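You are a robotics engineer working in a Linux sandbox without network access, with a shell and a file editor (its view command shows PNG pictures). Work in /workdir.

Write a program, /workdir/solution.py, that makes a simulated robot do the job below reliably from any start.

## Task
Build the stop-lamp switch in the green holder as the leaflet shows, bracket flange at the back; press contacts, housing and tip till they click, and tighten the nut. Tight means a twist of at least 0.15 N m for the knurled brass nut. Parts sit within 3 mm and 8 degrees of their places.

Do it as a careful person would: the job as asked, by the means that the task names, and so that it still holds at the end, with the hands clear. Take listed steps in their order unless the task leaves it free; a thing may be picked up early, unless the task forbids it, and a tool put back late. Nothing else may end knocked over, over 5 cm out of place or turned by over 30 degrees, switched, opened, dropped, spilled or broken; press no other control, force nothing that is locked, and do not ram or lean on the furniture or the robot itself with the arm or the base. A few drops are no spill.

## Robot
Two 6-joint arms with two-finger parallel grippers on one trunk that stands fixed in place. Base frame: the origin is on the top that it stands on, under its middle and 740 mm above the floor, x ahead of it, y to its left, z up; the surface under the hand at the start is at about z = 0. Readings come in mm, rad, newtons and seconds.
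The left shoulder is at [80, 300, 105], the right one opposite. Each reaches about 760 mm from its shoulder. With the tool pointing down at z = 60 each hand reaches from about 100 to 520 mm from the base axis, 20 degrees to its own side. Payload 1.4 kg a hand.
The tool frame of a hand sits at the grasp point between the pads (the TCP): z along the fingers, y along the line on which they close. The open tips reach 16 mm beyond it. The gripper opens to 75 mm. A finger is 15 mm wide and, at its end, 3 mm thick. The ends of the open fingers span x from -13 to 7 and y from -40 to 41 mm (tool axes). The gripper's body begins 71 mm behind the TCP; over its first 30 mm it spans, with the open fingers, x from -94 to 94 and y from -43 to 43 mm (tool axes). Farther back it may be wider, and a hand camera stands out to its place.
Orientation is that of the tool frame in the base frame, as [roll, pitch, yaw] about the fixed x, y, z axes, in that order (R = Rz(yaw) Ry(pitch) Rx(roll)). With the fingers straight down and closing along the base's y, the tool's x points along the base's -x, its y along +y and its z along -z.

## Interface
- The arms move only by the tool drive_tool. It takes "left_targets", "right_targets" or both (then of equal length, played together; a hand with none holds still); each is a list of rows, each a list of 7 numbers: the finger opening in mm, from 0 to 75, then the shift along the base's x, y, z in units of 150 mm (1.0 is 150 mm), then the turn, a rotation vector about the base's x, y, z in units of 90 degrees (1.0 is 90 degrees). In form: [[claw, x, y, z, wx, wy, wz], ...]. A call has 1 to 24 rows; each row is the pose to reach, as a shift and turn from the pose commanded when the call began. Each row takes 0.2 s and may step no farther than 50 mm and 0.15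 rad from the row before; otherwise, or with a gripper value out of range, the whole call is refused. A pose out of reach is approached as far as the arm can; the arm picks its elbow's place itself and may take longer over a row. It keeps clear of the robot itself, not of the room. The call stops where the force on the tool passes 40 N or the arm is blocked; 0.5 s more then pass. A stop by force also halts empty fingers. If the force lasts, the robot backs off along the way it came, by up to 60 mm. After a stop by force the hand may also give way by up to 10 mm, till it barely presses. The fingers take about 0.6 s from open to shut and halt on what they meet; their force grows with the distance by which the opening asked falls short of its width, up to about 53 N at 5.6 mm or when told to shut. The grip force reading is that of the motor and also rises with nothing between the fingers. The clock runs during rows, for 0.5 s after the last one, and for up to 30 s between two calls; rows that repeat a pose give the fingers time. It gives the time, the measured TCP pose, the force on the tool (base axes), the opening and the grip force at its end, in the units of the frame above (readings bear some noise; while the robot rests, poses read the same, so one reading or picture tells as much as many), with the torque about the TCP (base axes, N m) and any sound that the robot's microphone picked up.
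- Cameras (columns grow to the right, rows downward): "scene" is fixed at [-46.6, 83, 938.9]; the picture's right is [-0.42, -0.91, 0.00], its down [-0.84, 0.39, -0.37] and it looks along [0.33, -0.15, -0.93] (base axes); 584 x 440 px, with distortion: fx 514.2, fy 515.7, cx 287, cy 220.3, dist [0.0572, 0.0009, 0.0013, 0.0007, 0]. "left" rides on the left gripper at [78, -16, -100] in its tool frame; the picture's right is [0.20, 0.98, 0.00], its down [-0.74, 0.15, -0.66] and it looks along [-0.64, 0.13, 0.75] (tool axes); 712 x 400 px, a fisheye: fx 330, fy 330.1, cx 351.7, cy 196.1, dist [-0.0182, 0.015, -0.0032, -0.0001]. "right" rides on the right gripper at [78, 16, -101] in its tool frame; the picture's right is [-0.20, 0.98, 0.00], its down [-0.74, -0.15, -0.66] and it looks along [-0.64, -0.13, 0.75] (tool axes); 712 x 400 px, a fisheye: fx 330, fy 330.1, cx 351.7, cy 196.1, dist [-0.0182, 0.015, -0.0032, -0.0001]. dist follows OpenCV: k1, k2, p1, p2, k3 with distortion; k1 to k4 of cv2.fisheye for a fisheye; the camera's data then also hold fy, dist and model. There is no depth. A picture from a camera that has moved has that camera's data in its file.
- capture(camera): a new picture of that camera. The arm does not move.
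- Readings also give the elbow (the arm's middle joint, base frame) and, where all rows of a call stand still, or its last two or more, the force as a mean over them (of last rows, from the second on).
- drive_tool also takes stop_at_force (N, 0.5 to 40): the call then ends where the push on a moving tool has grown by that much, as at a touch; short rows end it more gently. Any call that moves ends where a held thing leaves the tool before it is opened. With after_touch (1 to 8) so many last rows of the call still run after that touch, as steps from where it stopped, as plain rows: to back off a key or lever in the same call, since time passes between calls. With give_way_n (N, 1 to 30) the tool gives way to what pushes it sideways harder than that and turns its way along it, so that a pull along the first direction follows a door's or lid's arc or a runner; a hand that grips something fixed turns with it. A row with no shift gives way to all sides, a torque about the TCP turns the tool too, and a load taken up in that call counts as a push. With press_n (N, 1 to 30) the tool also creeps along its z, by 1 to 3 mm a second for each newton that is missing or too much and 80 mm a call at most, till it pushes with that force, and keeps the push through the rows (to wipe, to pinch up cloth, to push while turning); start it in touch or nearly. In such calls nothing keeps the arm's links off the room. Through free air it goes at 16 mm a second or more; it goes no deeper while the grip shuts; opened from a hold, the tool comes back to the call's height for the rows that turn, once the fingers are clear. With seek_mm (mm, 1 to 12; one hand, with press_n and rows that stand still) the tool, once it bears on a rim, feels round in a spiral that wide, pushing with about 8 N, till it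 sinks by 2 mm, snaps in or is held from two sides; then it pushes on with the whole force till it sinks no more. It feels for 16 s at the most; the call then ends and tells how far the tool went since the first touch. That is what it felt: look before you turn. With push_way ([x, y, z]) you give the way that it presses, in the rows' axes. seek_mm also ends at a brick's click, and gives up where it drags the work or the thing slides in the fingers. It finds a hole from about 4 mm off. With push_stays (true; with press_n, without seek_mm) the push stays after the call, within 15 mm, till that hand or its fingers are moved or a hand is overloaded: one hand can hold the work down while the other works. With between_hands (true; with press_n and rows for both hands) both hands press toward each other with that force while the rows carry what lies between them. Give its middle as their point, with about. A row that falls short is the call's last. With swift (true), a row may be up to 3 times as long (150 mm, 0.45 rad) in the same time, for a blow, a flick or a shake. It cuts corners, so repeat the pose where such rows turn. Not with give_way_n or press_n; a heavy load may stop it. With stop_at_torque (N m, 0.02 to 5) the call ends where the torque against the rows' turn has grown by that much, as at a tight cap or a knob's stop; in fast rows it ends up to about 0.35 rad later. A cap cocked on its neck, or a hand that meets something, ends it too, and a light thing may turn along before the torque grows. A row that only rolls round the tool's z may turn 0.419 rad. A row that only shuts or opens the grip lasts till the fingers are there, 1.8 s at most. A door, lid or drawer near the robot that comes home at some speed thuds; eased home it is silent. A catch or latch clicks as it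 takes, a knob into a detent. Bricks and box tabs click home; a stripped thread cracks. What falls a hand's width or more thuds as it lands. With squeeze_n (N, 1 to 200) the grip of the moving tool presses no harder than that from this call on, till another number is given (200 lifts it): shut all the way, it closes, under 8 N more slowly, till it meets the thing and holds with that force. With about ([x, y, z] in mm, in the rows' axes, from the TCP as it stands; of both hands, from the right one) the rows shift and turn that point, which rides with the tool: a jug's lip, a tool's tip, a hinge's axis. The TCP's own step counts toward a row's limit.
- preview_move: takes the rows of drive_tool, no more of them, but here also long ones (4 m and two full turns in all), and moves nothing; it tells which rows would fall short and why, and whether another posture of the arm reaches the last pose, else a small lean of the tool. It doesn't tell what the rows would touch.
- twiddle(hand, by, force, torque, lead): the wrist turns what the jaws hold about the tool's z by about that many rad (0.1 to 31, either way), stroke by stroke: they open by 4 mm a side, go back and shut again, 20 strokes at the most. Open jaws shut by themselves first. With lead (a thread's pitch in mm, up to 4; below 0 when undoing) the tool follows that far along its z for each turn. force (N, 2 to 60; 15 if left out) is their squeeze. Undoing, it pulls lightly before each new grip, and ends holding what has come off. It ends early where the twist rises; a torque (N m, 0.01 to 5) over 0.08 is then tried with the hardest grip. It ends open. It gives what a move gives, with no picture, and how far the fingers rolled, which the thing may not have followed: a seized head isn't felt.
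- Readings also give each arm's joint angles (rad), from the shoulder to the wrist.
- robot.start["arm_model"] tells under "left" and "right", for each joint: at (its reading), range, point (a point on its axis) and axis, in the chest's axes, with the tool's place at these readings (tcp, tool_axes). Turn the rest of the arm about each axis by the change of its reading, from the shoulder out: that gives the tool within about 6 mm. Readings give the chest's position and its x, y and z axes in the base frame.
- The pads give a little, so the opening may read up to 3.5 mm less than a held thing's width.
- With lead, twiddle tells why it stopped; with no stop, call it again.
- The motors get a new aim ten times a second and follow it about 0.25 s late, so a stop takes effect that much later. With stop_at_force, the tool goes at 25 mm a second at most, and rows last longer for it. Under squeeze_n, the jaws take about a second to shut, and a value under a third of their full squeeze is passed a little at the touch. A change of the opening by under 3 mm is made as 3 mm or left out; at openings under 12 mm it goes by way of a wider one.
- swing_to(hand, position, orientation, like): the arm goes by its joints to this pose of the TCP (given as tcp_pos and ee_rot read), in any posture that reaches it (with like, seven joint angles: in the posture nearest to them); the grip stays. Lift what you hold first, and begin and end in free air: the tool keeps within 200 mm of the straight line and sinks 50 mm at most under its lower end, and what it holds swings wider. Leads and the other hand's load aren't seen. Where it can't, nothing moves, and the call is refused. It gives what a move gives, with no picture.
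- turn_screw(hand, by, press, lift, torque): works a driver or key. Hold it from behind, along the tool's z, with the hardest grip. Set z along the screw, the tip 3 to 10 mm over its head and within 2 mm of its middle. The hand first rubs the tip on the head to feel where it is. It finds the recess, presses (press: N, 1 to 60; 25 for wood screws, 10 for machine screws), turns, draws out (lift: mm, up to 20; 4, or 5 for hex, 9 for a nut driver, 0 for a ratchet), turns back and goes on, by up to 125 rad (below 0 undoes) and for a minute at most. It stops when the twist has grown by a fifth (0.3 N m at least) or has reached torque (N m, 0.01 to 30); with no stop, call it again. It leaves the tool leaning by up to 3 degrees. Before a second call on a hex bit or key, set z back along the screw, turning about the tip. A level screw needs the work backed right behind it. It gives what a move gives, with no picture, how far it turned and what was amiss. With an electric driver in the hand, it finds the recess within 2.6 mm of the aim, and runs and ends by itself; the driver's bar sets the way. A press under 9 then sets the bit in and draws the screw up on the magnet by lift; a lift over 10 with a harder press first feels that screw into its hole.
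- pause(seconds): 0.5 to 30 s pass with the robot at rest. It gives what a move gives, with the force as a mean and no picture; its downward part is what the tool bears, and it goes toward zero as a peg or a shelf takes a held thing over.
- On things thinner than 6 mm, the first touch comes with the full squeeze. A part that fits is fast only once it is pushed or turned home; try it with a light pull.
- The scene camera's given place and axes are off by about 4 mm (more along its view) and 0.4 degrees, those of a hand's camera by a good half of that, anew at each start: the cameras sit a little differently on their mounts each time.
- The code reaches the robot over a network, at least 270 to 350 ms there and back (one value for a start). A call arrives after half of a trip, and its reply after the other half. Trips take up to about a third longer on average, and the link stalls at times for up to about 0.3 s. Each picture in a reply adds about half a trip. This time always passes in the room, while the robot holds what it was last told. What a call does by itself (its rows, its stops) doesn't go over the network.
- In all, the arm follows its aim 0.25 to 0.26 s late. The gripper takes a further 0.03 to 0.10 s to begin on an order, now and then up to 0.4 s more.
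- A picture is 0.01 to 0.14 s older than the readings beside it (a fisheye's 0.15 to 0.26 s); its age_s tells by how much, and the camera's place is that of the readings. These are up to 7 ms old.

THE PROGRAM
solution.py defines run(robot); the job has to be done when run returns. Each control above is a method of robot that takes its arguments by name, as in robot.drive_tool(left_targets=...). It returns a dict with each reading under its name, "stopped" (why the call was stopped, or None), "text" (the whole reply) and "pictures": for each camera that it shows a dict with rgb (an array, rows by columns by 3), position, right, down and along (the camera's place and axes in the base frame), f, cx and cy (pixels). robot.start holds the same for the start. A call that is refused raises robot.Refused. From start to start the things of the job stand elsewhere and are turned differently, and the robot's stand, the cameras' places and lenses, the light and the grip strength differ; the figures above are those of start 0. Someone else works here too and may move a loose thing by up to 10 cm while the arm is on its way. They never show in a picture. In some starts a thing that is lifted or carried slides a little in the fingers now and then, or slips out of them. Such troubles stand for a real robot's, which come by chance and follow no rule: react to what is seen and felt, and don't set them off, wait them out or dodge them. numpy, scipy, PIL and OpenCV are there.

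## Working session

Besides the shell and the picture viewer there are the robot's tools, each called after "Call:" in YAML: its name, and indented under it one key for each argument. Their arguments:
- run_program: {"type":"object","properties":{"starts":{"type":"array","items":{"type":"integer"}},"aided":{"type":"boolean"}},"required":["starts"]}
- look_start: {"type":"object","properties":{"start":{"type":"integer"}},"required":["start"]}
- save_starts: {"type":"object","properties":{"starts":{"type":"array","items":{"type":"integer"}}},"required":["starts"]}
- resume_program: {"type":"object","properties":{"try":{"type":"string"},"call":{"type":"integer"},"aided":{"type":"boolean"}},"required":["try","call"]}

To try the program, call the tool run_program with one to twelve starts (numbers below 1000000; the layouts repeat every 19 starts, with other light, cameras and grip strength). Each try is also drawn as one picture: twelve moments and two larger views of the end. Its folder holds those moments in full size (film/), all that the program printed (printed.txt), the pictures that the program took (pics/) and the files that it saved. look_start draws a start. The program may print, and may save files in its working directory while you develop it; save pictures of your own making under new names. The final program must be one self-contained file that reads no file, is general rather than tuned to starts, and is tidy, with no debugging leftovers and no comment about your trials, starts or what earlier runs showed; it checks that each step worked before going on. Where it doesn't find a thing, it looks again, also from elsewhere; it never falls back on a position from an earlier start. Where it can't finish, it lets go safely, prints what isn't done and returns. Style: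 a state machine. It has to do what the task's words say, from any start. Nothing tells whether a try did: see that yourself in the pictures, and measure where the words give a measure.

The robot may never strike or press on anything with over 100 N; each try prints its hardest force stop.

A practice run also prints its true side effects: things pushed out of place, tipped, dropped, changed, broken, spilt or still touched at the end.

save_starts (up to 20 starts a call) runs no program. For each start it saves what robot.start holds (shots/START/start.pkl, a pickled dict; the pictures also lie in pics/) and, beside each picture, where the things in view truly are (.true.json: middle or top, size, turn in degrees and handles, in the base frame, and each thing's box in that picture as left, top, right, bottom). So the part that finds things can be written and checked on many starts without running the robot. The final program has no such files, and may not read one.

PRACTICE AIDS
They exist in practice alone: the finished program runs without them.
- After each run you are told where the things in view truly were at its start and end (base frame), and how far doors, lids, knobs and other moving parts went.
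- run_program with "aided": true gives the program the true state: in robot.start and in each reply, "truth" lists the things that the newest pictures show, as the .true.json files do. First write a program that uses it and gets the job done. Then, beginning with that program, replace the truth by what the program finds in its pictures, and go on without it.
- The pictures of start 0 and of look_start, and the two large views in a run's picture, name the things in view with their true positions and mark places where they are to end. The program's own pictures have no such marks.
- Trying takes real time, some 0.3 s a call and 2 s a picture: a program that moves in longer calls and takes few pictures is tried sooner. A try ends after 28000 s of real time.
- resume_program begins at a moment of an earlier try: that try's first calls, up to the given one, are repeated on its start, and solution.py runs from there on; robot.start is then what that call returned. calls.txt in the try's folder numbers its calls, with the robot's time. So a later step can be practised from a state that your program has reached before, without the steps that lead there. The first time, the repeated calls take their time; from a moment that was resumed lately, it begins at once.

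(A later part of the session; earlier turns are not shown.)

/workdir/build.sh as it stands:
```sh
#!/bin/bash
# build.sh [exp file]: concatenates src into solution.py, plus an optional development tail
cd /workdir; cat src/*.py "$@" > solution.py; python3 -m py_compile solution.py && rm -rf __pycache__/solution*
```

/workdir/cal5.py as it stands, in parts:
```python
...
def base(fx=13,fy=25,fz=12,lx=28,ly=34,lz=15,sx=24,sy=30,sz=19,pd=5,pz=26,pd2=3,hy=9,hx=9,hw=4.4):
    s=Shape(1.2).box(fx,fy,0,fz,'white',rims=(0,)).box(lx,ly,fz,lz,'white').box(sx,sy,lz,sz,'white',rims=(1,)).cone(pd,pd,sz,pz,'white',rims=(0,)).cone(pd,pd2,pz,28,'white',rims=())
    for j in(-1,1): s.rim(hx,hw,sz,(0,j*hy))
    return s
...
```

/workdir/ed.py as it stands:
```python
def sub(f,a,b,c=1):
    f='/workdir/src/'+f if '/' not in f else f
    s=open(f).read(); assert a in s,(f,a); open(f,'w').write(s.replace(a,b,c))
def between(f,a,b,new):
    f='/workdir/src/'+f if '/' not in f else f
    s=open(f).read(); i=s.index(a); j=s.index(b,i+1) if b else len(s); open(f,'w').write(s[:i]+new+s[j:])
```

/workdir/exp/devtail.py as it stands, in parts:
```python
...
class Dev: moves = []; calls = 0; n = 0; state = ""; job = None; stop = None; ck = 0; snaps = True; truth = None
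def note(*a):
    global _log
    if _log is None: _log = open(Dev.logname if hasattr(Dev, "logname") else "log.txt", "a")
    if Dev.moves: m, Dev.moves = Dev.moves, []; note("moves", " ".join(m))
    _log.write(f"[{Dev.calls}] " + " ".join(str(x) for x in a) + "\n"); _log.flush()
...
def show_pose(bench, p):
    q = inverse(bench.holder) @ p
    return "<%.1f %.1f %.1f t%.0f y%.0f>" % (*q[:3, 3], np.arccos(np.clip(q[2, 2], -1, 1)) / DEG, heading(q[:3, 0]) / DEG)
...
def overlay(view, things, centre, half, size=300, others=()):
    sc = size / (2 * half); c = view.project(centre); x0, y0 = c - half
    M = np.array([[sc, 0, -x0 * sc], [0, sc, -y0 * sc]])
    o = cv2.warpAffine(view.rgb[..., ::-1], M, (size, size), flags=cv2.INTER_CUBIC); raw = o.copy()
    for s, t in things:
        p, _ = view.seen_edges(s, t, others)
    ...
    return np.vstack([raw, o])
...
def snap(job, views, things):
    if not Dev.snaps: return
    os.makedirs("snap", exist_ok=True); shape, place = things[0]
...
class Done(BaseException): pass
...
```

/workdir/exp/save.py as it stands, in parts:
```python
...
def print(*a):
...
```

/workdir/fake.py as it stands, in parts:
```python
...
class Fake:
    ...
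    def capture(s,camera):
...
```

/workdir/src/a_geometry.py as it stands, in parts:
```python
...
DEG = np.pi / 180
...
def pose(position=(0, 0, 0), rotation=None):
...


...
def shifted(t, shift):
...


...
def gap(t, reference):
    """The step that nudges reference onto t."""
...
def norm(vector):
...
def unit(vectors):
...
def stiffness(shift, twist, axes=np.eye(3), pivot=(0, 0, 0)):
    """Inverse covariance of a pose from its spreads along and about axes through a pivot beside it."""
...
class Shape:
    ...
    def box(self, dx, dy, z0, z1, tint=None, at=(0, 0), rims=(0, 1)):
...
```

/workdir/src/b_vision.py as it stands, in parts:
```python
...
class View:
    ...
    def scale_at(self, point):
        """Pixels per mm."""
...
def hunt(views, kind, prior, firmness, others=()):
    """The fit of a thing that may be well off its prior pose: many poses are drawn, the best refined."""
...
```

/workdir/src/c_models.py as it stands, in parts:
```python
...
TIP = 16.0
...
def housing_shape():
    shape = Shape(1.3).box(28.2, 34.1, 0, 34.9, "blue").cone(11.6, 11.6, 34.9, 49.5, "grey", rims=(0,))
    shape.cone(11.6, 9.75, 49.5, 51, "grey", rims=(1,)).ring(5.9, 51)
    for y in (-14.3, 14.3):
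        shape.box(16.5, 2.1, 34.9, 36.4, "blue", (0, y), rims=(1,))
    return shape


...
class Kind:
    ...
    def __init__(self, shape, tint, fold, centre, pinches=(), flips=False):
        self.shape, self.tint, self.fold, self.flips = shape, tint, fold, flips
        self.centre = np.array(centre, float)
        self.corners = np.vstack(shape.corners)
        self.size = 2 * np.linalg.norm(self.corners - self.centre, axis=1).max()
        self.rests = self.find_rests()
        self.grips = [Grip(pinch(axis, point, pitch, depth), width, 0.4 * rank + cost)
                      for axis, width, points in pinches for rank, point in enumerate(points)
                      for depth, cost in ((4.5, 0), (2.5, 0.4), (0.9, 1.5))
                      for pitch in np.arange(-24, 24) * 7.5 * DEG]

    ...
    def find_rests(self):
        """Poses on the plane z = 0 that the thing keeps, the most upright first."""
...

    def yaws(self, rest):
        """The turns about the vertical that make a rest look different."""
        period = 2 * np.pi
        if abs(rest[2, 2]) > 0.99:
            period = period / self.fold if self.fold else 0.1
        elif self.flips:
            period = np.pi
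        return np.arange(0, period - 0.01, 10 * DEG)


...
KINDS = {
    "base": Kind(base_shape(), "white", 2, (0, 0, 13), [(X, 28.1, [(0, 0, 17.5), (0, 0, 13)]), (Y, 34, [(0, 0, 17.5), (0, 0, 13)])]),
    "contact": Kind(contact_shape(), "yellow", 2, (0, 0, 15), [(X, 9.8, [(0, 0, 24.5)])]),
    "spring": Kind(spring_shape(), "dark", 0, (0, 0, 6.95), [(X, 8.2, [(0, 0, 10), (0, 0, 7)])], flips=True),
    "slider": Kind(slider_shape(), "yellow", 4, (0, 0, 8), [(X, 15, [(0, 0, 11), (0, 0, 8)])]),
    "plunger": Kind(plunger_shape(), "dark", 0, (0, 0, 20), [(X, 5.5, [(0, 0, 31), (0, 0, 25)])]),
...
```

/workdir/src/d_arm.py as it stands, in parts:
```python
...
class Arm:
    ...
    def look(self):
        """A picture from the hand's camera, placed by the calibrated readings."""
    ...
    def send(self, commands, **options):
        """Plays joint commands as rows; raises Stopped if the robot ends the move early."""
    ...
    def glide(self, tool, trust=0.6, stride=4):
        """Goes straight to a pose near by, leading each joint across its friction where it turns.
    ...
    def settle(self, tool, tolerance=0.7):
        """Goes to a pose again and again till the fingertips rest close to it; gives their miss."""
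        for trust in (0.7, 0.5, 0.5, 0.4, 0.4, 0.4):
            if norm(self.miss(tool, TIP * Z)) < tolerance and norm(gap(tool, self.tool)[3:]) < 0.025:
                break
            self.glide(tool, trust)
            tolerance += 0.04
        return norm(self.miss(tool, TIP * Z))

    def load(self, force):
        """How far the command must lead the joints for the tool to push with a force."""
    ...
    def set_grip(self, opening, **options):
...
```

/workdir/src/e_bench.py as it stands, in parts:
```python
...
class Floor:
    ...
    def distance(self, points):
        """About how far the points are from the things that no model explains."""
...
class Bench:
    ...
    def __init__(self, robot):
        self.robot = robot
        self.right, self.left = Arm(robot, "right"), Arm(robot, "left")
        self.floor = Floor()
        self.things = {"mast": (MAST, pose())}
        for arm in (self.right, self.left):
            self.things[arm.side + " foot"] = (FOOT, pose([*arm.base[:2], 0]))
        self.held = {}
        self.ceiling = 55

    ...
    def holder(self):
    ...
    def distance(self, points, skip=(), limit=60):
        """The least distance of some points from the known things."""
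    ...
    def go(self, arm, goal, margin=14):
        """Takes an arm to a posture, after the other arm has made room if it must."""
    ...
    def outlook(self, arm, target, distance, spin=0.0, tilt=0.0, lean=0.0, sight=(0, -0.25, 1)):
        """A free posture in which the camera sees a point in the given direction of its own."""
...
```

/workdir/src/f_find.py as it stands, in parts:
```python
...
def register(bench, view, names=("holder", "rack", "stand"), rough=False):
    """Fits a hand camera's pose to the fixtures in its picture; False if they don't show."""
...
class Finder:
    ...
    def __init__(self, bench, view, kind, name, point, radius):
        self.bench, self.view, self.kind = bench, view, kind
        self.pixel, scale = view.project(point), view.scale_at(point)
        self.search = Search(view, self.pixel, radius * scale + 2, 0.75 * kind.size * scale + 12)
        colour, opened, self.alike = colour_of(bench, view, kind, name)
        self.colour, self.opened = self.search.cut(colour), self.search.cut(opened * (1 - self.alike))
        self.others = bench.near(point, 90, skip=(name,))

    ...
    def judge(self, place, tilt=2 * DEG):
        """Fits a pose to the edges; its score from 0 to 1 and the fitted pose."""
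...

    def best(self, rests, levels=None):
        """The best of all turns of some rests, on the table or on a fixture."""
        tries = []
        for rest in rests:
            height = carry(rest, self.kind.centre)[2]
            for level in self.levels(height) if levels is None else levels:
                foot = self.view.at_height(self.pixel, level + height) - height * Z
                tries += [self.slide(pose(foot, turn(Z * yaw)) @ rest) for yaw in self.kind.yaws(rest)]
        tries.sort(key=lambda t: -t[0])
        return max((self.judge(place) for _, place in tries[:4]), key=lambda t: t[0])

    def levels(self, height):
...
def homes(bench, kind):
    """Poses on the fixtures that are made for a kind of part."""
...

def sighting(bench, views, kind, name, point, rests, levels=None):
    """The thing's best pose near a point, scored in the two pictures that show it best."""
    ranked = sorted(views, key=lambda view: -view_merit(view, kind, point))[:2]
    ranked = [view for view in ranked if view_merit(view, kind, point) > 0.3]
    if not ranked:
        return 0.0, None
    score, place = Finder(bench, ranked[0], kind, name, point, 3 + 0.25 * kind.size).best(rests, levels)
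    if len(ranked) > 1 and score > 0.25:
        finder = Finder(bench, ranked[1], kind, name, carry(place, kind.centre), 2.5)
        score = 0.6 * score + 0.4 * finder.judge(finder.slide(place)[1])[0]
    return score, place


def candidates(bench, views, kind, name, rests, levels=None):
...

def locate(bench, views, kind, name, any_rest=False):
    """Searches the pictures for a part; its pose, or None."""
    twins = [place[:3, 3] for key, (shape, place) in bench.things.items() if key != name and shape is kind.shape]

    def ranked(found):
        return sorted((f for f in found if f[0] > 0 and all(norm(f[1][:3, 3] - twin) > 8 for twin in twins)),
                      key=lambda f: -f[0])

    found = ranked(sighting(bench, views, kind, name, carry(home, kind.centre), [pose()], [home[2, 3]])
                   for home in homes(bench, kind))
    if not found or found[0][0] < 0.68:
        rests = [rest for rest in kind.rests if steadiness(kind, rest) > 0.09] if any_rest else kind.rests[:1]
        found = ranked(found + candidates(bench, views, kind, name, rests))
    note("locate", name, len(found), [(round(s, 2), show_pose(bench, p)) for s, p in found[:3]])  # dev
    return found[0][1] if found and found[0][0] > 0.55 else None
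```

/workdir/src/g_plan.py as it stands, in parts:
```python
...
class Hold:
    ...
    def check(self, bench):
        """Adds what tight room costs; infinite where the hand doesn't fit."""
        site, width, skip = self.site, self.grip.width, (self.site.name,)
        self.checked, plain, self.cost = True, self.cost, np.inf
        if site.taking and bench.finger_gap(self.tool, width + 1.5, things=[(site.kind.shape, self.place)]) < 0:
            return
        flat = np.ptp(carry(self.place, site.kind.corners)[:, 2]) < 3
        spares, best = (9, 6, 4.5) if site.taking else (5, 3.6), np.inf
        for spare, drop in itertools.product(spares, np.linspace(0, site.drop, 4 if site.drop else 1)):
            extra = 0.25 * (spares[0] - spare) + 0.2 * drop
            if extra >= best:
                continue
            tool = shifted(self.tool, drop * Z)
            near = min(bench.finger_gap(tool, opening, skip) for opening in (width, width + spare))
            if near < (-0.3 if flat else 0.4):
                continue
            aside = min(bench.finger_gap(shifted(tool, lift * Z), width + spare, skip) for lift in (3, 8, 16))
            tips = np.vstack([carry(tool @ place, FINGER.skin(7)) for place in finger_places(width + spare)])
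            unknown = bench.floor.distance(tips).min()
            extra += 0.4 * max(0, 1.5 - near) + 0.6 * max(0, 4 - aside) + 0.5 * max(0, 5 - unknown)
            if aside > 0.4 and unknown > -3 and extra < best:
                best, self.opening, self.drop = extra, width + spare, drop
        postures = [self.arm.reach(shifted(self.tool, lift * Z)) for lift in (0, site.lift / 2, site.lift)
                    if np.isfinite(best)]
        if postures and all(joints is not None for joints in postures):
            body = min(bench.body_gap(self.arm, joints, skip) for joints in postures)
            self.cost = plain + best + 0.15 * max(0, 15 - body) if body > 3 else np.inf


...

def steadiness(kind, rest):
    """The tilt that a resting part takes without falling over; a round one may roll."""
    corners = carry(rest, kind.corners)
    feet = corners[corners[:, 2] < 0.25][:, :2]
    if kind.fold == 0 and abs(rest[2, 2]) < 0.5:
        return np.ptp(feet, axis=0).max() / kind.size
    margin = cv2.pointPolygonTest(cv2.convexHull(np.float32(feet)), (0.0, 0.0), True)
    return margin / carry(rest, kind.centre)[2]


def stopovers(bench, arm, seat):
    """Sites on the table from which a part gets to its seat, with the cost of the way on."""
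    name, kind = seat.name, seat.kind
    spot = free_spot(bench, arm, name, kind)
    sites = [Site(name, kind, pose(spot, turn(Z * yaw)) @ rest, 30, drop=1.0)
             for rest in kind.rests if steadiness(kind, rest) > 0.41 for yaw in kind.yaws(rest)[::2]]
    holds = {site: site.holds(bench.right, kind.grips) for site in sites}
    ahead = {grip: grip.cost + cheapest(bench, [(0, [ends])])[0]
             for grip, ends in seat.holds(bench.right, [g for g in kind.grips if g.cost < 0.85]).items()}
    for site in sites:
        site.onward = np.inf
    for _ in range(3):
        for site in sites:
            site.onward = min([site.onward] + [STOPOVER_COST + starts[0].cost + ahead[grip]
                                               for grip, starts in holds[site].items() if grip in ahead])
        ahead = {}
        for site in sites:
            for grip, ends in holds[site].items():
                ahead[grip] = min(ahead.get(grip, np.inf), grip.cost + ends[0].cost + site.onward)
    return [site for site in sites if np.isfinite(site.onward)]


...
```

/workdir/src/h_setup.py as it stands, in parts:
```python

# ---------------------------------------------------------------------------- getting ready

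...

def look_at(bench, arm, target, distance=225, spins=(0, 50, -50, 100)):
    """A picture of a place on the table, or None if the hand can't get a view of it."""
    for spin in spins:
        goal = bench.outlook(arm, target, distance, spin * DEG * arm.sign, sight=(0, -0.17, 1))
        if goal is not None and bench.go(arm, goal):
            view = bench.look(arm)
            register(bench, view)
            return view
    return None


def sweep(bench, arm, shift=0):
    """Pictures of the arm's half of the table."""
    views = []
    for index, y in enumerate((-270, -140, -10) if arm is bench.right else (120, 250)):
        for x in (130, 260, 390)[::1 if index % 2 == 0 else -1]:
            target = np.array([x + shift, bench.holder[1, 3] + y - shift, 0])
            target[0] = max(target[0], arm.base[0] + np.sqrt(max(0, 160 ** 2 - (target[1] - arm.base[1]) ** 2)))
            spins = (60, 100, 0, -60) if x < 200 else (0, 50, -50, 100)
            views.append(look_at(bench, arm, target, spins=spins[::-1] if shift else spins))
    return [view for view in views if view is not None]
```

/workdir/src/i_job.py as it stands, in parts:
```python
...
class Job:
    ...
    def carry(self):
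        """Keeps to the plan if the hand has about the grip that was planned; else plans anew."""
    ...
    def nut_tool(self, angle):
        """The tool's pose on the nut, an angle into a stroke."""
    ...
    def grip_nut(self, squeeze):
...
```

```bash
cd /workdir && ./lg 019 | cut -c1-260; cat runs/019_start0/printed.txt
```

```text
[583] moves 72:-0.1,0.5,1.4 70:-0.6,-0.2,-0.4 68:-1.0,0.1,0.7(6N) 67:-0.8,0.1,2.0(10N)
[583] check 0.7 0.93 252 (0.1 0.4 0.1 | 0.6 -1.2 0.0) <-0.5 0.6 69.5 t1 y0>
[596] stroke 43.64 0.06
[604] stroke 43.35 0.06
[611] stroke 42.7 0.03
[620] stroke 42.41 0.08
[627] stroke 41.71 0.01
[634] stroke 41.21 0.02
[641] stroke 41.21 0.07
[648] stroke 40.63 0.05
[656] stroke 40.63 0.01
[666] stroke 40.15 0.04
[673] stroke 39.56 0.05
[680] stroke 39.35 0.06
[690] stroke 39.06 0.15
[690] == tighten nut t=1200 cpu=8
[695] tighten 2.5 0.05 [0.14] (0.6 0.1 -0.4 | 0.2 0.1 1.1)
[696] tighten 3.5 0.05 [0.2] (0.5 0.5 -0.5 | 0.1 0.0 1.4)
[697] tighten 4.5 0.05 [0.22] (0.7 -0.1 -0.3 | 0.2 0.2 1.4)
[698] tighten 5.5 0.05 [0.24] (0.5 -0.1 0.0 | 0.2 0.3 1.4)
[699] tighten 6.5 0.05 [0.19] (0.5 -0.2 0.1 | 0.2 0.3 1.4)
[700] tighten 7.5 0.05 [0.21] (0.5 -0.5 0.2 | 0.2 0.1 1.4)
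[701] tighten 8.5 0.05 [0.23] (0.6 -0.3 0.3 | 0.3 0.3 1.6)
[704] tighten 9.5 0.05 [0.27, 0.23, 0.16] (0.3 -0.4 0.3 | 0.4 0.2 1.2)
[705] tighten 10.5 0.05 [0.19] (0.6 0.2 0.4 | 0.2 0.4 1.8)
[706] tighten 11.5 0.05 [0.24] (0.7 -0.0 0.6 | 0.1 0.2 2.2)
[710] tighten 12.5 0.05 [0.3, 0.29, 0.22, 0.16] (0.5 -0.2 0.4 | 0.3 0.2 1.7)
[713] nut at 38.516852888922024
[713] == find tip t=1235 cpu=8
[713] plan 0.01 {right <106.5 -194.7 -0.1 t1 y60> c0.0 lean1 cl60 w13 o22 d0.0 tip[ 0.  -0.8  3. ]} {right <-0.3 0.0 81.4 t0 y30> c0.0 lean0 cl30 w13 o18 d0.0 tip[ 0.  -0.8  3. ]}
[715] sight 0.86 (2.7 1.5 0.0 | -0.4 0.3 -0.0)
[716] take 13.783369372743524 (-1.9 -0.3 -2.6 | -0.2 0.3 -0.2)
[717] sight 0.8 (-0.1 1.6 0.0 | 0.2 -0.4 0.0)
[718] take 1 (-1.3 -0.3 0.2 | -0.0 0.3 0.0)
[719] sight 0.86 (-0.1 -0.2 -0.0 | -0.0 0.2 -0.0)
[725] take 0 (0.4 -0.2 0.3 | -0.1 0.0 -0.0)
[726] shut 11.9 13.2 37.5
[728] weigh 1 0.84 1.0 37 (-0.1 0.0 0.1 | 0.2 0.4 0.0) 11.9
[728] carry {right <-0.3 0.0 81.4 t0 y30> c0.0 lean0 cl30 w13 o18 d0.0 tip[ 0.  -0.8  3. ]}
[732] host plunger 0.72 60 (0.1 -0.1 0.0 | 0.1 0.2 0.0)
[732] weigh 2 0.85 0.99 82 (0.1 -0.0 -0.1 | 1.0 0.7 0.0) 11.9
[733] moves 97:0.2,-0.5,-0.3
[733] == insert tip t=1272 cpu=10
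[736] moves 92:0.1,-0.3,-0.3
[736] host plunger 0.78 39 (-0.0 0.0 0.0 | -0.0 -0.0 -0.0)
[736] weigh 2 0.89 0.99 83 (0.3 0.0 -0.0 | 0.7 1.4 0.0) 12.5
[745] moves 91:-0.5,0.7,1.0 90:-0.5,-0.1,0.2 89:0.1,-0.1,0.6 88:0.8,-0.2,-0.6 87:1.4,0.5,0.2 86:1.0,0.1,0.3(5N) 85:0.9,0.9,0.6(9N) 84:0.5,0.8,0.8(8N) 83:0.8,0.8,1.7(8N)
[745] sunk to (0.8 0.8 2.9 | 0.2 0.1 -0.1)
[746] press 4 [ 1.3  0.8 12.4] (0.6 0.2 1.7 | 0.3 -0.0 -0.3)
[747] EXTRA drive_tool {'heard': 'snap'}
[747] press 8 [1.6 0.5 9.2] (-0.6 -0.0 -1.1 | -0.1 0.2 -0.3)
[752] check 0.71 1.0 154 (0.3 0.5 0.3 | 0.3 -0.3 0.0) <0.2 0.5 81.8 t0 y0>
[752] == finish end t=1296 cpu=11
```

View /workdir/runs/019_start0/film.png

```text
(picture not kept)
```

```bash
cd /workdir; ls runs/019_start0/ck | grep -i tight; cat > exp/cfg.py <<'E'
resume = "/workdir/runs/019_start0/ck/0690_nut_tighten.pkl"
def hook(job):
    b = job.bench; arm = b.right
    def truth():
        T = b.robot.capture(camera="right")["truth"]
        if Dev.n == 0: note(str(T)[:1500]); Dev.n = 1
        T = T["things"] if isinstance(T, dict) else T
        return {t["name"].split()[-1]: [v for k, v in t.items() if "turn" in k] for t in T if t["name"].split()[-1] in ("nut", "washer", "bracket", "housing")}
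    note(truth())
    job.grip_nut(45)
    note(truth())
    for a in range(2, 44, 2):
        arm.glide(job.nut_tool(a * DEG), 0.0)
        tw = [arm.twist]; y = [gap(arm.tool, job.nut_tool(0))[5] / DEG]
        for k in range(4):
            arm.send([arm.command] * 2); tw.append(arm.twist)
        y.append(gap(arm.tool, job.nut_tool(0))[5] / DEG)
        note(a, tw, np.array(y), truth(), arm.sounds)
    arm.set_grip(33)
    note(truth())
    raise Done()
E
./build.sh exp/devtail.py
```

```text
0690_nut_tighten.pkl
```

Call:
resume_program:
  try: "019_start0"
  call: 690
  aided: true

```text
start 0: the program ran to its end; ended at 1360 s after 134 calls; force stops 0; side effects: none; picture: runs/020_start0/film.png
truly, at the start (base frame, mm): white terminal base middle [326.0, 42.0, 14.0], turned -48.0 degrees; steel spring middle [312.0, -24.0, 7.0], turned 172.0 degrees; yellow slider middle [349.0, -142.0, 8.0], turned -131.0 degrees; black plunger middle [297.0, -14.0, 20.0], turned -107.0 degrees; pedal bracket middle [216.0, -108.0, 2.0], turned 18.0 degrees; steel washer middle [265.0, -223.0, 6.0], turned -98.0 degrees; blue switch housing middle [300.0, -320.0, 26.0], turned 179.0 degrees; knurled brass nut middle [157.0, -307.0, 5.0], turned -72.0 degrees; red rubber tip middle [428.0, -273.0, 6.0], turned 157.0 degrees; fifth switch plunger middle [405.0, 286.0, 31.0], slid to 0.0 (shut 0.0, open 8.0); white door switch middle [402.0, 287.0, 8.0], turned -20.0 degrees; sixth switch plunger middle [406.0, 225.0, 31.0], slid to 0.0 (shut 0.0, open 8.0); third switch plunger middle [325.0, 286.0, 31.0], slid to 0.0 (shut 0.0, open 8.0); white door switch middle [402.0, 224.0, 8.0], turned 7.0 degrees; white door switch middle [322.0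, 287.0, 8.0], turned -20.0 degrees; fourth switch plunger middle [326.0, 224.0, 31.0], slid to 0.0 (shut 0.0, open 8.0)
truly, at the end (base frame, mm): white terminal base middle [318.0, -80.0, 25.0], turned 90.0 degrees; black plunger middle [318.0, -80.0, 69.0], turned 133.0 degrees; pedal bracket middle [320.0, -80.0, 51.0], turned -95.0 degrees; steel washer middle [318.0, -80.0, 63.0], turned 124.0 degrees; blue switch housing middle [318.0, -80.0, 51.0], turned -90.0 degrees; knurled brass nut middle [318.0, -80.0, 69.0], turned -120.0 degrees; red rubber tip middle [428.0, -273.0, 6.0], turned 157.0 degrees; first switch plunger middle [246.0, 289.0, 31.0], slid to 0.0 (shut 0.0, open 8.0); white door switch middle [242.0, 289.0, 8.0], turned 13.0 degrees; third switch plunger middle [325.0, 286.0, 31.0], slid to 0.0 (shut 0.0, open 8.0); white door switch middle [322.0, 287.0, 8.0], turned -20.0 degrees; second switch plunger middle [246.0, 224.0, 31.0], slid to 0.0 (shut 0.0, open 8.0); white door switch middle [242.0, 224.0, 8.0], turned 1.0 degrees; fourth switch plunger middle [326.0, 224.0, 31.0], slid to 0.0 (shut 0.0, open 8.0); white door switch middle [322.0, 224.0, 8.0], turned -4.0 degrees; fifth switch plunger middle [405.0, 286.0, 31.0], slid to 0.0 (shut 0.0, open 8.0)
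truly, parts that move: fifth switch plunger slides from 0 (shut) to 8 (open) mm: 0 at the start, 0 to 0 on the way, 0 at the end; sixth switch plunger slides from 0 (shut) to 8 (open) mm: 0 at the start, 0 to 0 on the way, 0 at the end; third switch plunger slides from 0 (shut) to 8 (open) mm: 0 at the start, 0 to 0 on the way, 0 at the end; fourth switch plunger slides from 0 (shut) to 8 (open) mm: 0 at the start, 0 to 0 on the way, 0 at the end; second switch plunger slides from 0 (shut) to 8 (open) mm: 0 at the start, 0 to 0 on the way, 0 at the end; first switch plunger slides from 0 (shut) to 8 (open) mm: 0 at the start, 0 to 0 on the way, 0 at the end
```

```bash
cd /workdir && ./lg 020 | cut -c1-260; cat runs/020_start0/printed.txt
```

```text
[691] [{'name': 'white terminal base', 'centre': [318.0, -80.0, 25.0], 'size': [34.0, 28.0, 28.0], 'yaw': 89.0, 'tilt': 0, 'foot_top_z': [11.0, 39.0]}, {'name': 'black plunger', 'centre': [318.0, -80.0, 69.0], 'size': [11.0, 11.0, 41.0], 'yaw': 132.0, 'tilt': 
[691] {'bracket': [], 'washer': [], 'housing': [], 'nut': []}
[696] {'bracket': [], 'washer': [], 'housing': [], 'nut': []}
[702] 2 [0.12, 0.13, 0.1, 0.08, 0.09] [-1.24 -1.5 ] {'bracket': [], 'washer': [], 'housing': [], 'nut': []} 
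[708] 4 [0.18, 0.11, 0.12, 0.11, 0.11] [-2.56 -2.94] {'bracket': [], 'washer': [], 'housing': [], 'nut': []} 
[714] 6 [0.22, 0.15, 0.15, 0.12, 0.13] [-4.14 -4.65] {'bracket': [], 'washer': [], 'housing': [], 'nut': []} 
[720] 8 [0.23, 0.17, 0.14, 0.16, 0.14] [-5.77 -6.25] {'bracket': [], 'washer': [], 'housing': [], 'nut': []} 
[726] 10 [0.19, 0.16, 0.19, 0.1, 0.1] [-7.2  -7.72] {'bracket': [], 'washer': [], 'housing': [], 'nut': []} 
[732] 12 [0.18, 0.19, 0.14, 0.15, 0.11] [-8.63 -9.03] {'bracket': [], 'washer': [], 'housing': [], 'nut': []} 
[738] 14 [0.18, 0.18, 0.15, 0.15, 0.12] [ -9.95 -10.35] {'bracket': [], 'washer': [], 'housing': [], 'nut': []} 
[744] 16 [0.27, 0.22, 0.2, 0.2, 0.12] [-11.52 -12.24] {'bracket': [], 'washer': [], 'housing': [], 'nut': []} 
[750] 18 [0.26, 0.2, 0.18, 0.2, 0.13] [-13.04 -13.36] {'bracket': [], 'washer': [], 'housing': [], 'nut': []} 
[756] 20 [0.25, 0.21, 0.17, 0.17, 0.17] [-14.56 -14.99] {'bracket': [], 'washer': [], 'housing': [], 'nut': []} 
[762] 22 [0.24, 0.24, 0.2, 0.2, 0.19] [-16.11 -16.74] {'bracket': [], 'washer': [], 'housing': [], 'nut': []} 
[768] 24 [0.24, 0.24, 0.19, 0.21, 0.18] [-17.34 -17.83] {'bracket': [], 'washer': [], 'housing': [], 'nut': []} 
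[774] 26 [0.26, 0.25, 0.24, 0.19, 0.2] [-18.94 -19.57] {'bracket': [], 'washer': [], 'housing': [], 'nut': []} 
[780] 28 [0.22, 0.22, 0.23, 0.2, 0.2] [-20.15 -20.63] {'bracket': [], 'washer': [], 'housing': [], 'nut': []} 
[786] 30 [0.27, 0.23, 0.24, 0.21, 0.19] [-21.61 -22.15] {'bracket': [], 'washer': [], 'housing': [], 'nut': []} 
[792] 32 [0.3, 0.26, 0.28, 0.25, 0.2] [-23.1  -23.64] {'bracket': [], 'washer': [], 'housing': [], 'nut': []} 
[798] 34 [0.31, 0.31, 0.28, 0.22, 0.25] [-24.47 -25.04] {'bracket': [], 'washer': [], 'housing': [], 'nut': []} 
[804] 36 [0.36, 0.26, 0.25, 0.24, 0.25] [-25.9  -26.45] {'bracket': [], 'washer': [], 'housing': [], 'nut': []} 
[810] 38 [0.34, 0.29, 0.26, 0.23, 0.27] [-27.22 -27.73] {'bracket': [], 'washer': [], 'housing': [], 'nut': []} 
[816] 40 [0.37, 0.29, 0.23, 0.23, 0.27] [-28.62 -29.22] {'bracket': [], 'washer': [], 'housing': [], 'nut': []} 
[822] 42 [0.35, 0.3, 0.3, 0.28, 0.2] [-29.94 -30.48] {'bracket': [], 'washer': [], 'housing': [], 'nut': []} 
[824] {'bracket': [], 'washer': [], 'housing': [], 'nut': []}
```

```bash
cd /workdir && cat > t4.py <<'E'
from dev import *
ims=[]
for f,k in (('013_start0/snap/0409_housing_check',0),('013_start0/snap/0409_housing_check',1),('014_start0/snap/0462_bracket_check',0)):
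    d=load('runs/'+f+'.pkl');v=d['views'][k];S,P=d['things'].get('housing',d['part'])
    if 'housing' in f: S,P=d['part']
    c=carry(P,(0,0,35))
    ims.append(overlay(v,[(S,P),d['part']],c,24*v.scale_at(c),480))
cv2.imwrite('v/a.png',np.hstack(ims))
E
python3 t4.py
```

```text
(no output)
```

View /workdir/v/a.png

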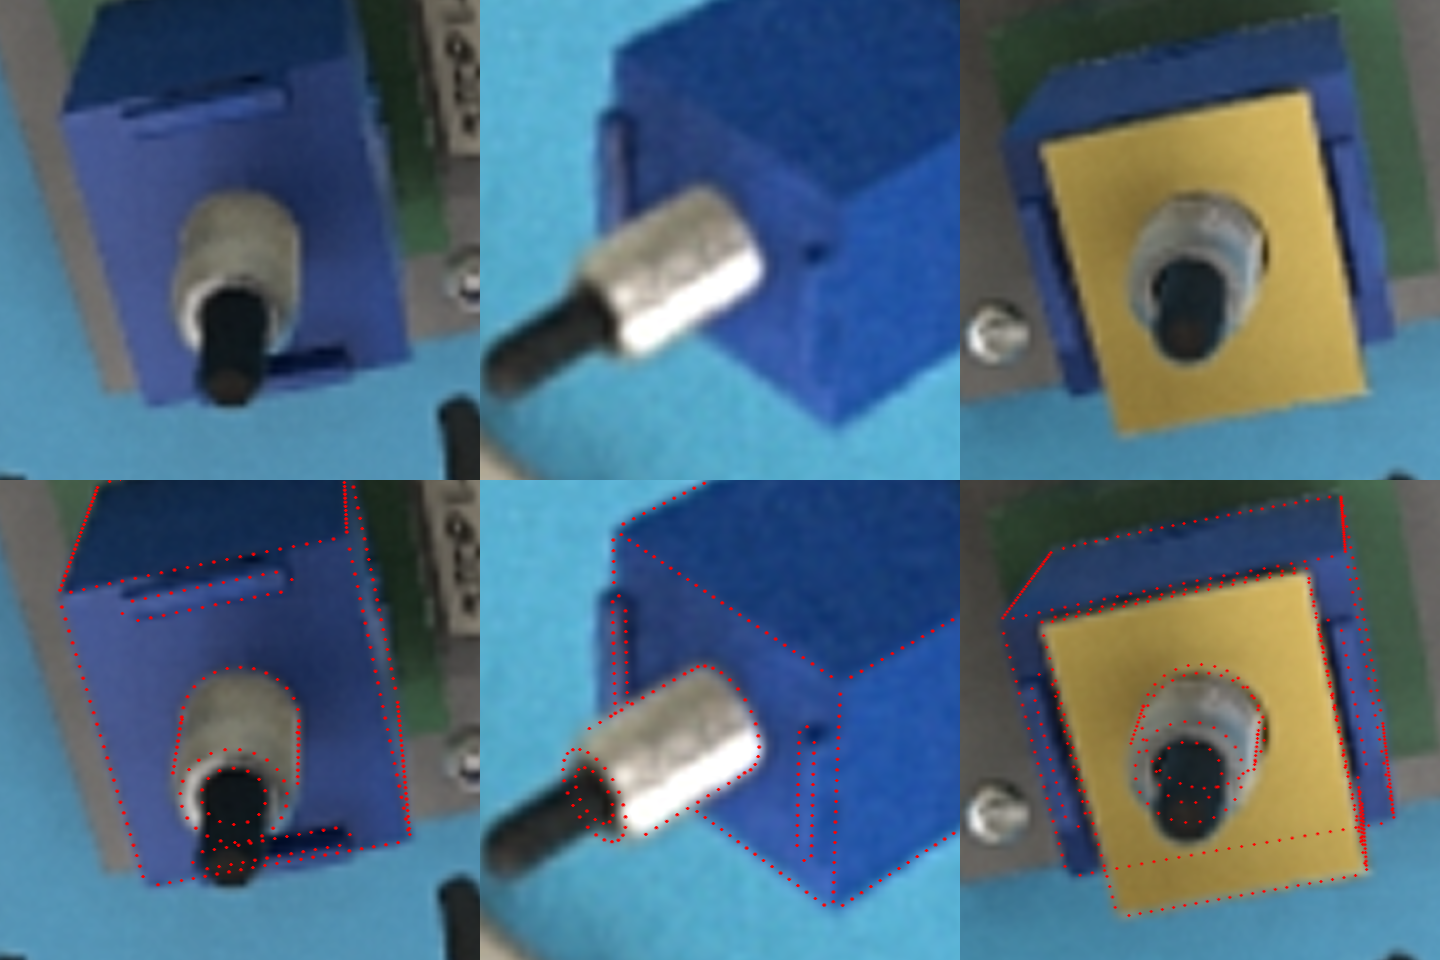

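```bash
cd /workdir; cat > p.py <<'E'
from ed import *
sub('c_models.py','''    for y in (-14.3, 14.3):
        shape.box(16.5, 2.1, 34.9, 36.4, "blue", (0, y), rims=(1,))''','''    for y in (-14.9, 14.9):
        shape.box(16.2, 2, 34.9, 36.6, "blue", (0, y), rims=(1,))''')
sub('d_arm.py','''        for trust in (0.7, 0.5, 0.5, 0.4, 0.4, 0.4):
            if norm(self.miss(tool, TIP * Z)) < tolerance and norm(gap(tool, self.tool)[3:]) < 0.025:
                break
''','''        held_up = 0
        for trust in (0.7, 0.5, 0.5, 0.4, 0.4, 0.4):
            miss = self.miss(tool, TIP * Z)
            held_up = held_up + 1 if miss[2] < -1.6 else 0
            if held_up > 2 or (norm(miss) < tolerance and norm(gap(tool, self.tool)[3:]) < 0.025):
                break
''')
sub('e_bench.py','''        self.held = {}
''','''        self.held, self.shunned = {}, []
''')
sub('g_plan.py','''        self.checked, plain, self.cost = True, self.cost, np.inf
''','''        self.checked, plain, self.cost = True, self.cost, np.inf
        plain += sum(2.5 for tool in bench.shunned if norm(gap(tool, self.tool) * [1, 1, 1, 25, 25, 25]) < 14)
''')
# finding
sub('f_find.py','''        self.bench, self.view, self.kind = bench, view, kind
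''','''        self.bench, self.view, self.kind, self.name = bench, view, kind, name
''')
sub('f_find.py','''        return max((self.judge(place) for _, place in tries[:4]), key=lambda t: t[0])
''','''        judged = sorted((self.judge(place) for _, place in tries[:4]), key=lambda t: -t[0])
        score, place = judged[0]
        if leaning and score > 0.2 and self.bench.distance(carry(place, self.kind.corners), (self.name,)) < 5:
            for value, leaned in (self.judge(self.lean(start)) for _, start in judged):
                if value > max(score, judged[0][0] + 0.08):
                    score, place = value, leaned
        return score, place

    def lean(self, place):
        """The best pose with any tilt, moved along the line of sight till it touches something."""
        kind, view = self.kind, self.view
        firmness = stiffness([2.5, 2.5, 0.7], [0.2, 0.2, 0.15], pivot=place[:3, :3] @ kind.centre)
        place = hunt([view], kind, place, firmness, self.others).pose
        ray = unit(carry(place, kind.centre) - view.eye)
        for _ in range(4):
            skin = carry(place, kind.shape.skin(3))
            place = shifted(place, ray * min(skin[:, 2].min(), self.bench.distance(skin, (self.name,)) + 0.3))
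        return place
''')
sub('f_find.py','''    def best(self, rests, levels=None):
        """The best of all turns of some rests, on the table or on a fixture."""''','''    def best(self, rests, levels=None, leaning=False):
        """The best of all turns of some rests, on the table or on a fixture, or leaning on something."""''')
sub('f_find.py','''def sighting(bench, views, kind, name, point, rests, levels=None):''','''def sighting(bench, views, kind, name, point, rests, levels=None, leaning=False):''')
sub('f_find.py','''.best(rests, levels)
''','''.best(rests, levels, leaning)
''')
between('f_find.py','def locate(bench',None,'''def locate(bench, views, kind, name, rests):
    """The (score, pose) pairs that the pictures offer for a part, the best first."""
    twins = [place[:3, 3] for key, (shape, place) in bench.things.items() if key != name and shape is kind.shape]

    def ranked(found):
        return sorted((f for f in found if f[0] > 0 and all(norm(f[1][:3, 3] - twin) > 8 for twin in twins)),
                      key=lambda f: -f[0])

    found = ranked(sighting(bench, views, kind, name, carry(home, kind.centre), [pose()], [home[2, 3]])
                   for home in homes(bench, kind))
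    if not found or found[0][0] < 0.62:
        found = ranked(found + candidates(bench, views, kind, name, rests))
    note("locate", name, len(found), [(round(s, 2), show_pose(bench, p)) for s, p in found[:3]])  # dev
    return found
''')
sub('c_models.py','''    def yaws(self, rest):''','''    def steadiness(self, rest):
        """The tilt that a resting thing takes without falling over; a round one may roll."""
        corners = carry(rest, self.corners)
        feet = corners[corners[:, 2] < 0.25][:, :2]
        if self.fold == 0 and abs(rest[2, 2]) < 0.5:
            return np.ptp(feet, axis=0).max() / self.size
        margin = cv2.pointPolygonTest(cv2.convexHull(np.float32(feet)), (0.0, 0.0), True)
        return margin / carry(rest, self.centre)[2]

    def yaws(self, rest):''')
sub('c_models.py','''        self.rests = self.find_rests()
''','''        self.rests = [rest for rest in self.find_rests() if self.steadiness(rest) > 0.09]
''')
between('g_plan.py','def steadiness(','def stopovers(','')
sub('g_plan.py','steadiness(kind, rest) > 0.41','kind.steadiness(rest) > 0.41')
between('h_setup.py','def look_at(',None,'''def look_at(bench, arm, target, distance=225, spins=(0, 50, -50, 100)):
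    """A picture of a place on the table, or None if the hand can't get a view of it."""
    for spin in spins:
        goal = bench.outlook(arm, target, distance, spin * DEG * arm.sign, sight=(0, -0.17, 1))
        if goal is not None and bench.go(arm, goal):
            view = bench.look(arm)
            register(bench, view)
            return view
    return None


def sweep(bench, arm, shift=0):
    """Yields pictures of the arm's half of the table."""
    for index, y in enumerate((-270, -140, -10) if arm is bench.right else (120, 250)):
        for x in (130, 260, 390)[::1 if index % 2 == 0 else -1]:
            target = np.array([x + shift, bench.holder[1, 3] + y - shift, 0])
            target[0] = max(target[0], arm.base[0] + np.sqrt(max(0, 160 ** 2 - (target[1] - arm.base[1]) ** 2)))
            spins = (60, 100, 0, -60) if x < 200 else (0, 50, -50, 100)
            view = look_at(bench, arm, target, spins=spins[::-1] if shift else spins)
            if view is not None:
                yield view


def look_round(bench, point, distance):
    """Yields pictures of a place from two sides, taken by the hand that is better placed for it."""
    arms = sorted((bench.right, bench.left), key=lambda arm: norm(point - arm.base) - 90 * arm.sign)
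    for spins in ((45, 80, 15, 120), (-45, -80, -15, -120)):
        for arm in arms:
            view = look_at(bench, arm, point, distance, spins)
            if view is not None:
                yield view
                break


def inspect(bench, kind, name, place):
    """Looks closely at what may be a part, however it lies; its score and its pose."""
    point = carry(place, kind.centre)
    views = list(look_round(bench, point, 185))
    found = [sighting(bench, views, kind, name, point, kind.rests, leaning=True)]
    found += [sighting(bench, views, kind, name, carry(home, kind.centre), [pose()], [home[2, 3]])
              for home in homes(bench, kind) if norm(carry(home, kind.centre) - point) < 15]
    score, place = max(found, key=lambda f: f[0])
    note("inspect", name, round(score, 2), place is not None and show_pose(bench, place))  # dev
    if place is not None: snap(Dev.job, views, [(kind.shape, place)])  # dev
    return score, place


def search(bench, kind, name, point):
    """Looks for a part round a point, then all over the table; its pose, or None."""
    right, left = bench.right, bench.left
    right.grip = left.grip = 14.0
    beside = [] if point is None else [point * [1, 1, 0] + way for way in (0 * X, 70 * X, -70 * X, 70 * Y, -70 * Y)]
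    rounds = [look_round(bench, spot, 250) for spot in beside]
    sweeps = [sweep(bench, arm, shift) for shift in (0, 50) for arm in (right, left)]
    inspected = []
    for view in itertools.chain(*rounds[:3], *sweeps[:2], *rounds[3:], *sweeps[2:]):
        for score, place in locate(bench, [view], kind, name, kind.rests)[:3]:
            centre = carry(place, kind.centre)
            if score > 0.42 and all(norm(centre - other) > 10 or score > old + 0.1 for other, old in inspected):
                inspected.append((centre, score))
                score, place = inspect(bench, kind, name, place)
                if score > 0.6:
                    return place
    return None
''')
sub('h_setup.py','getting ready','looking about')
E
python3 p.py; cat > t4.py <<'E'
from dev import *
for k,K in KINDS.items(): print(k,[(round(np.degrees(np.arccos(np.clip(r[2,2],-1,1)))),round(K.steadiness(r),2)) for r in K.find_rests()])
E
python3 t4.py
```

```text
base [(0, np.float64(0.54)), (60, np.float64(0.5)), (71, np.float64(0.27)), (90, np.float64(0.06)), (90, np.float64(0.07)), (137, np.float64(0.45)), (144, np.float64(0.37)), (180, np.float64(0.1))]
contact [(0, np.float64(0.03)), (84, np.float64(0.1)), (90, np.float64(9.52)), (180, np.float64(0.04))]
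spring [(0, np.float64(0.6)), (90, np.float64(0.86))]
slider [(0, np.float64(0.94)), (90, np.float64(1.0)), (180, np.float64(0.95))]
plunger [(0, np.float64(0.11)), (95, np.float64(0.67)), (180, np.float64(0.08))]
housing [(0, np.float64(0.64)), (90, np.float64(0.76)), (90, np.float64(0.91)), (180, np.float64(0.16))]
bracket [(34, np.float64(1.36)), (90, np.float64(0.42)), (90, np.float64(0.56)), (90, np.float64(0.42)), (180, np.float64(1.8))]
washer [(0, np.float64(11.67)), (90, np.float64(0.21))]
nut [(0, np.float64(2.66)), (90, np.float64(0.39))]
tip [(0, np.float64(1.08)), (90, np.float64(0.61)), (132, np.float64(0.07)), (180, np.float64(0.98))]
rack [(0, np.float64(2.25)), (116, np.float64(0.24)), (180, np.float64(1.23))]
stand [(0, np.float64(4.67)), (113, np.float64(0.43)), (118, np.float64(0.43)), (145, np.float64(0.18)), (168, np.float64(0.08)), (168, np.float64(0.08))]
```

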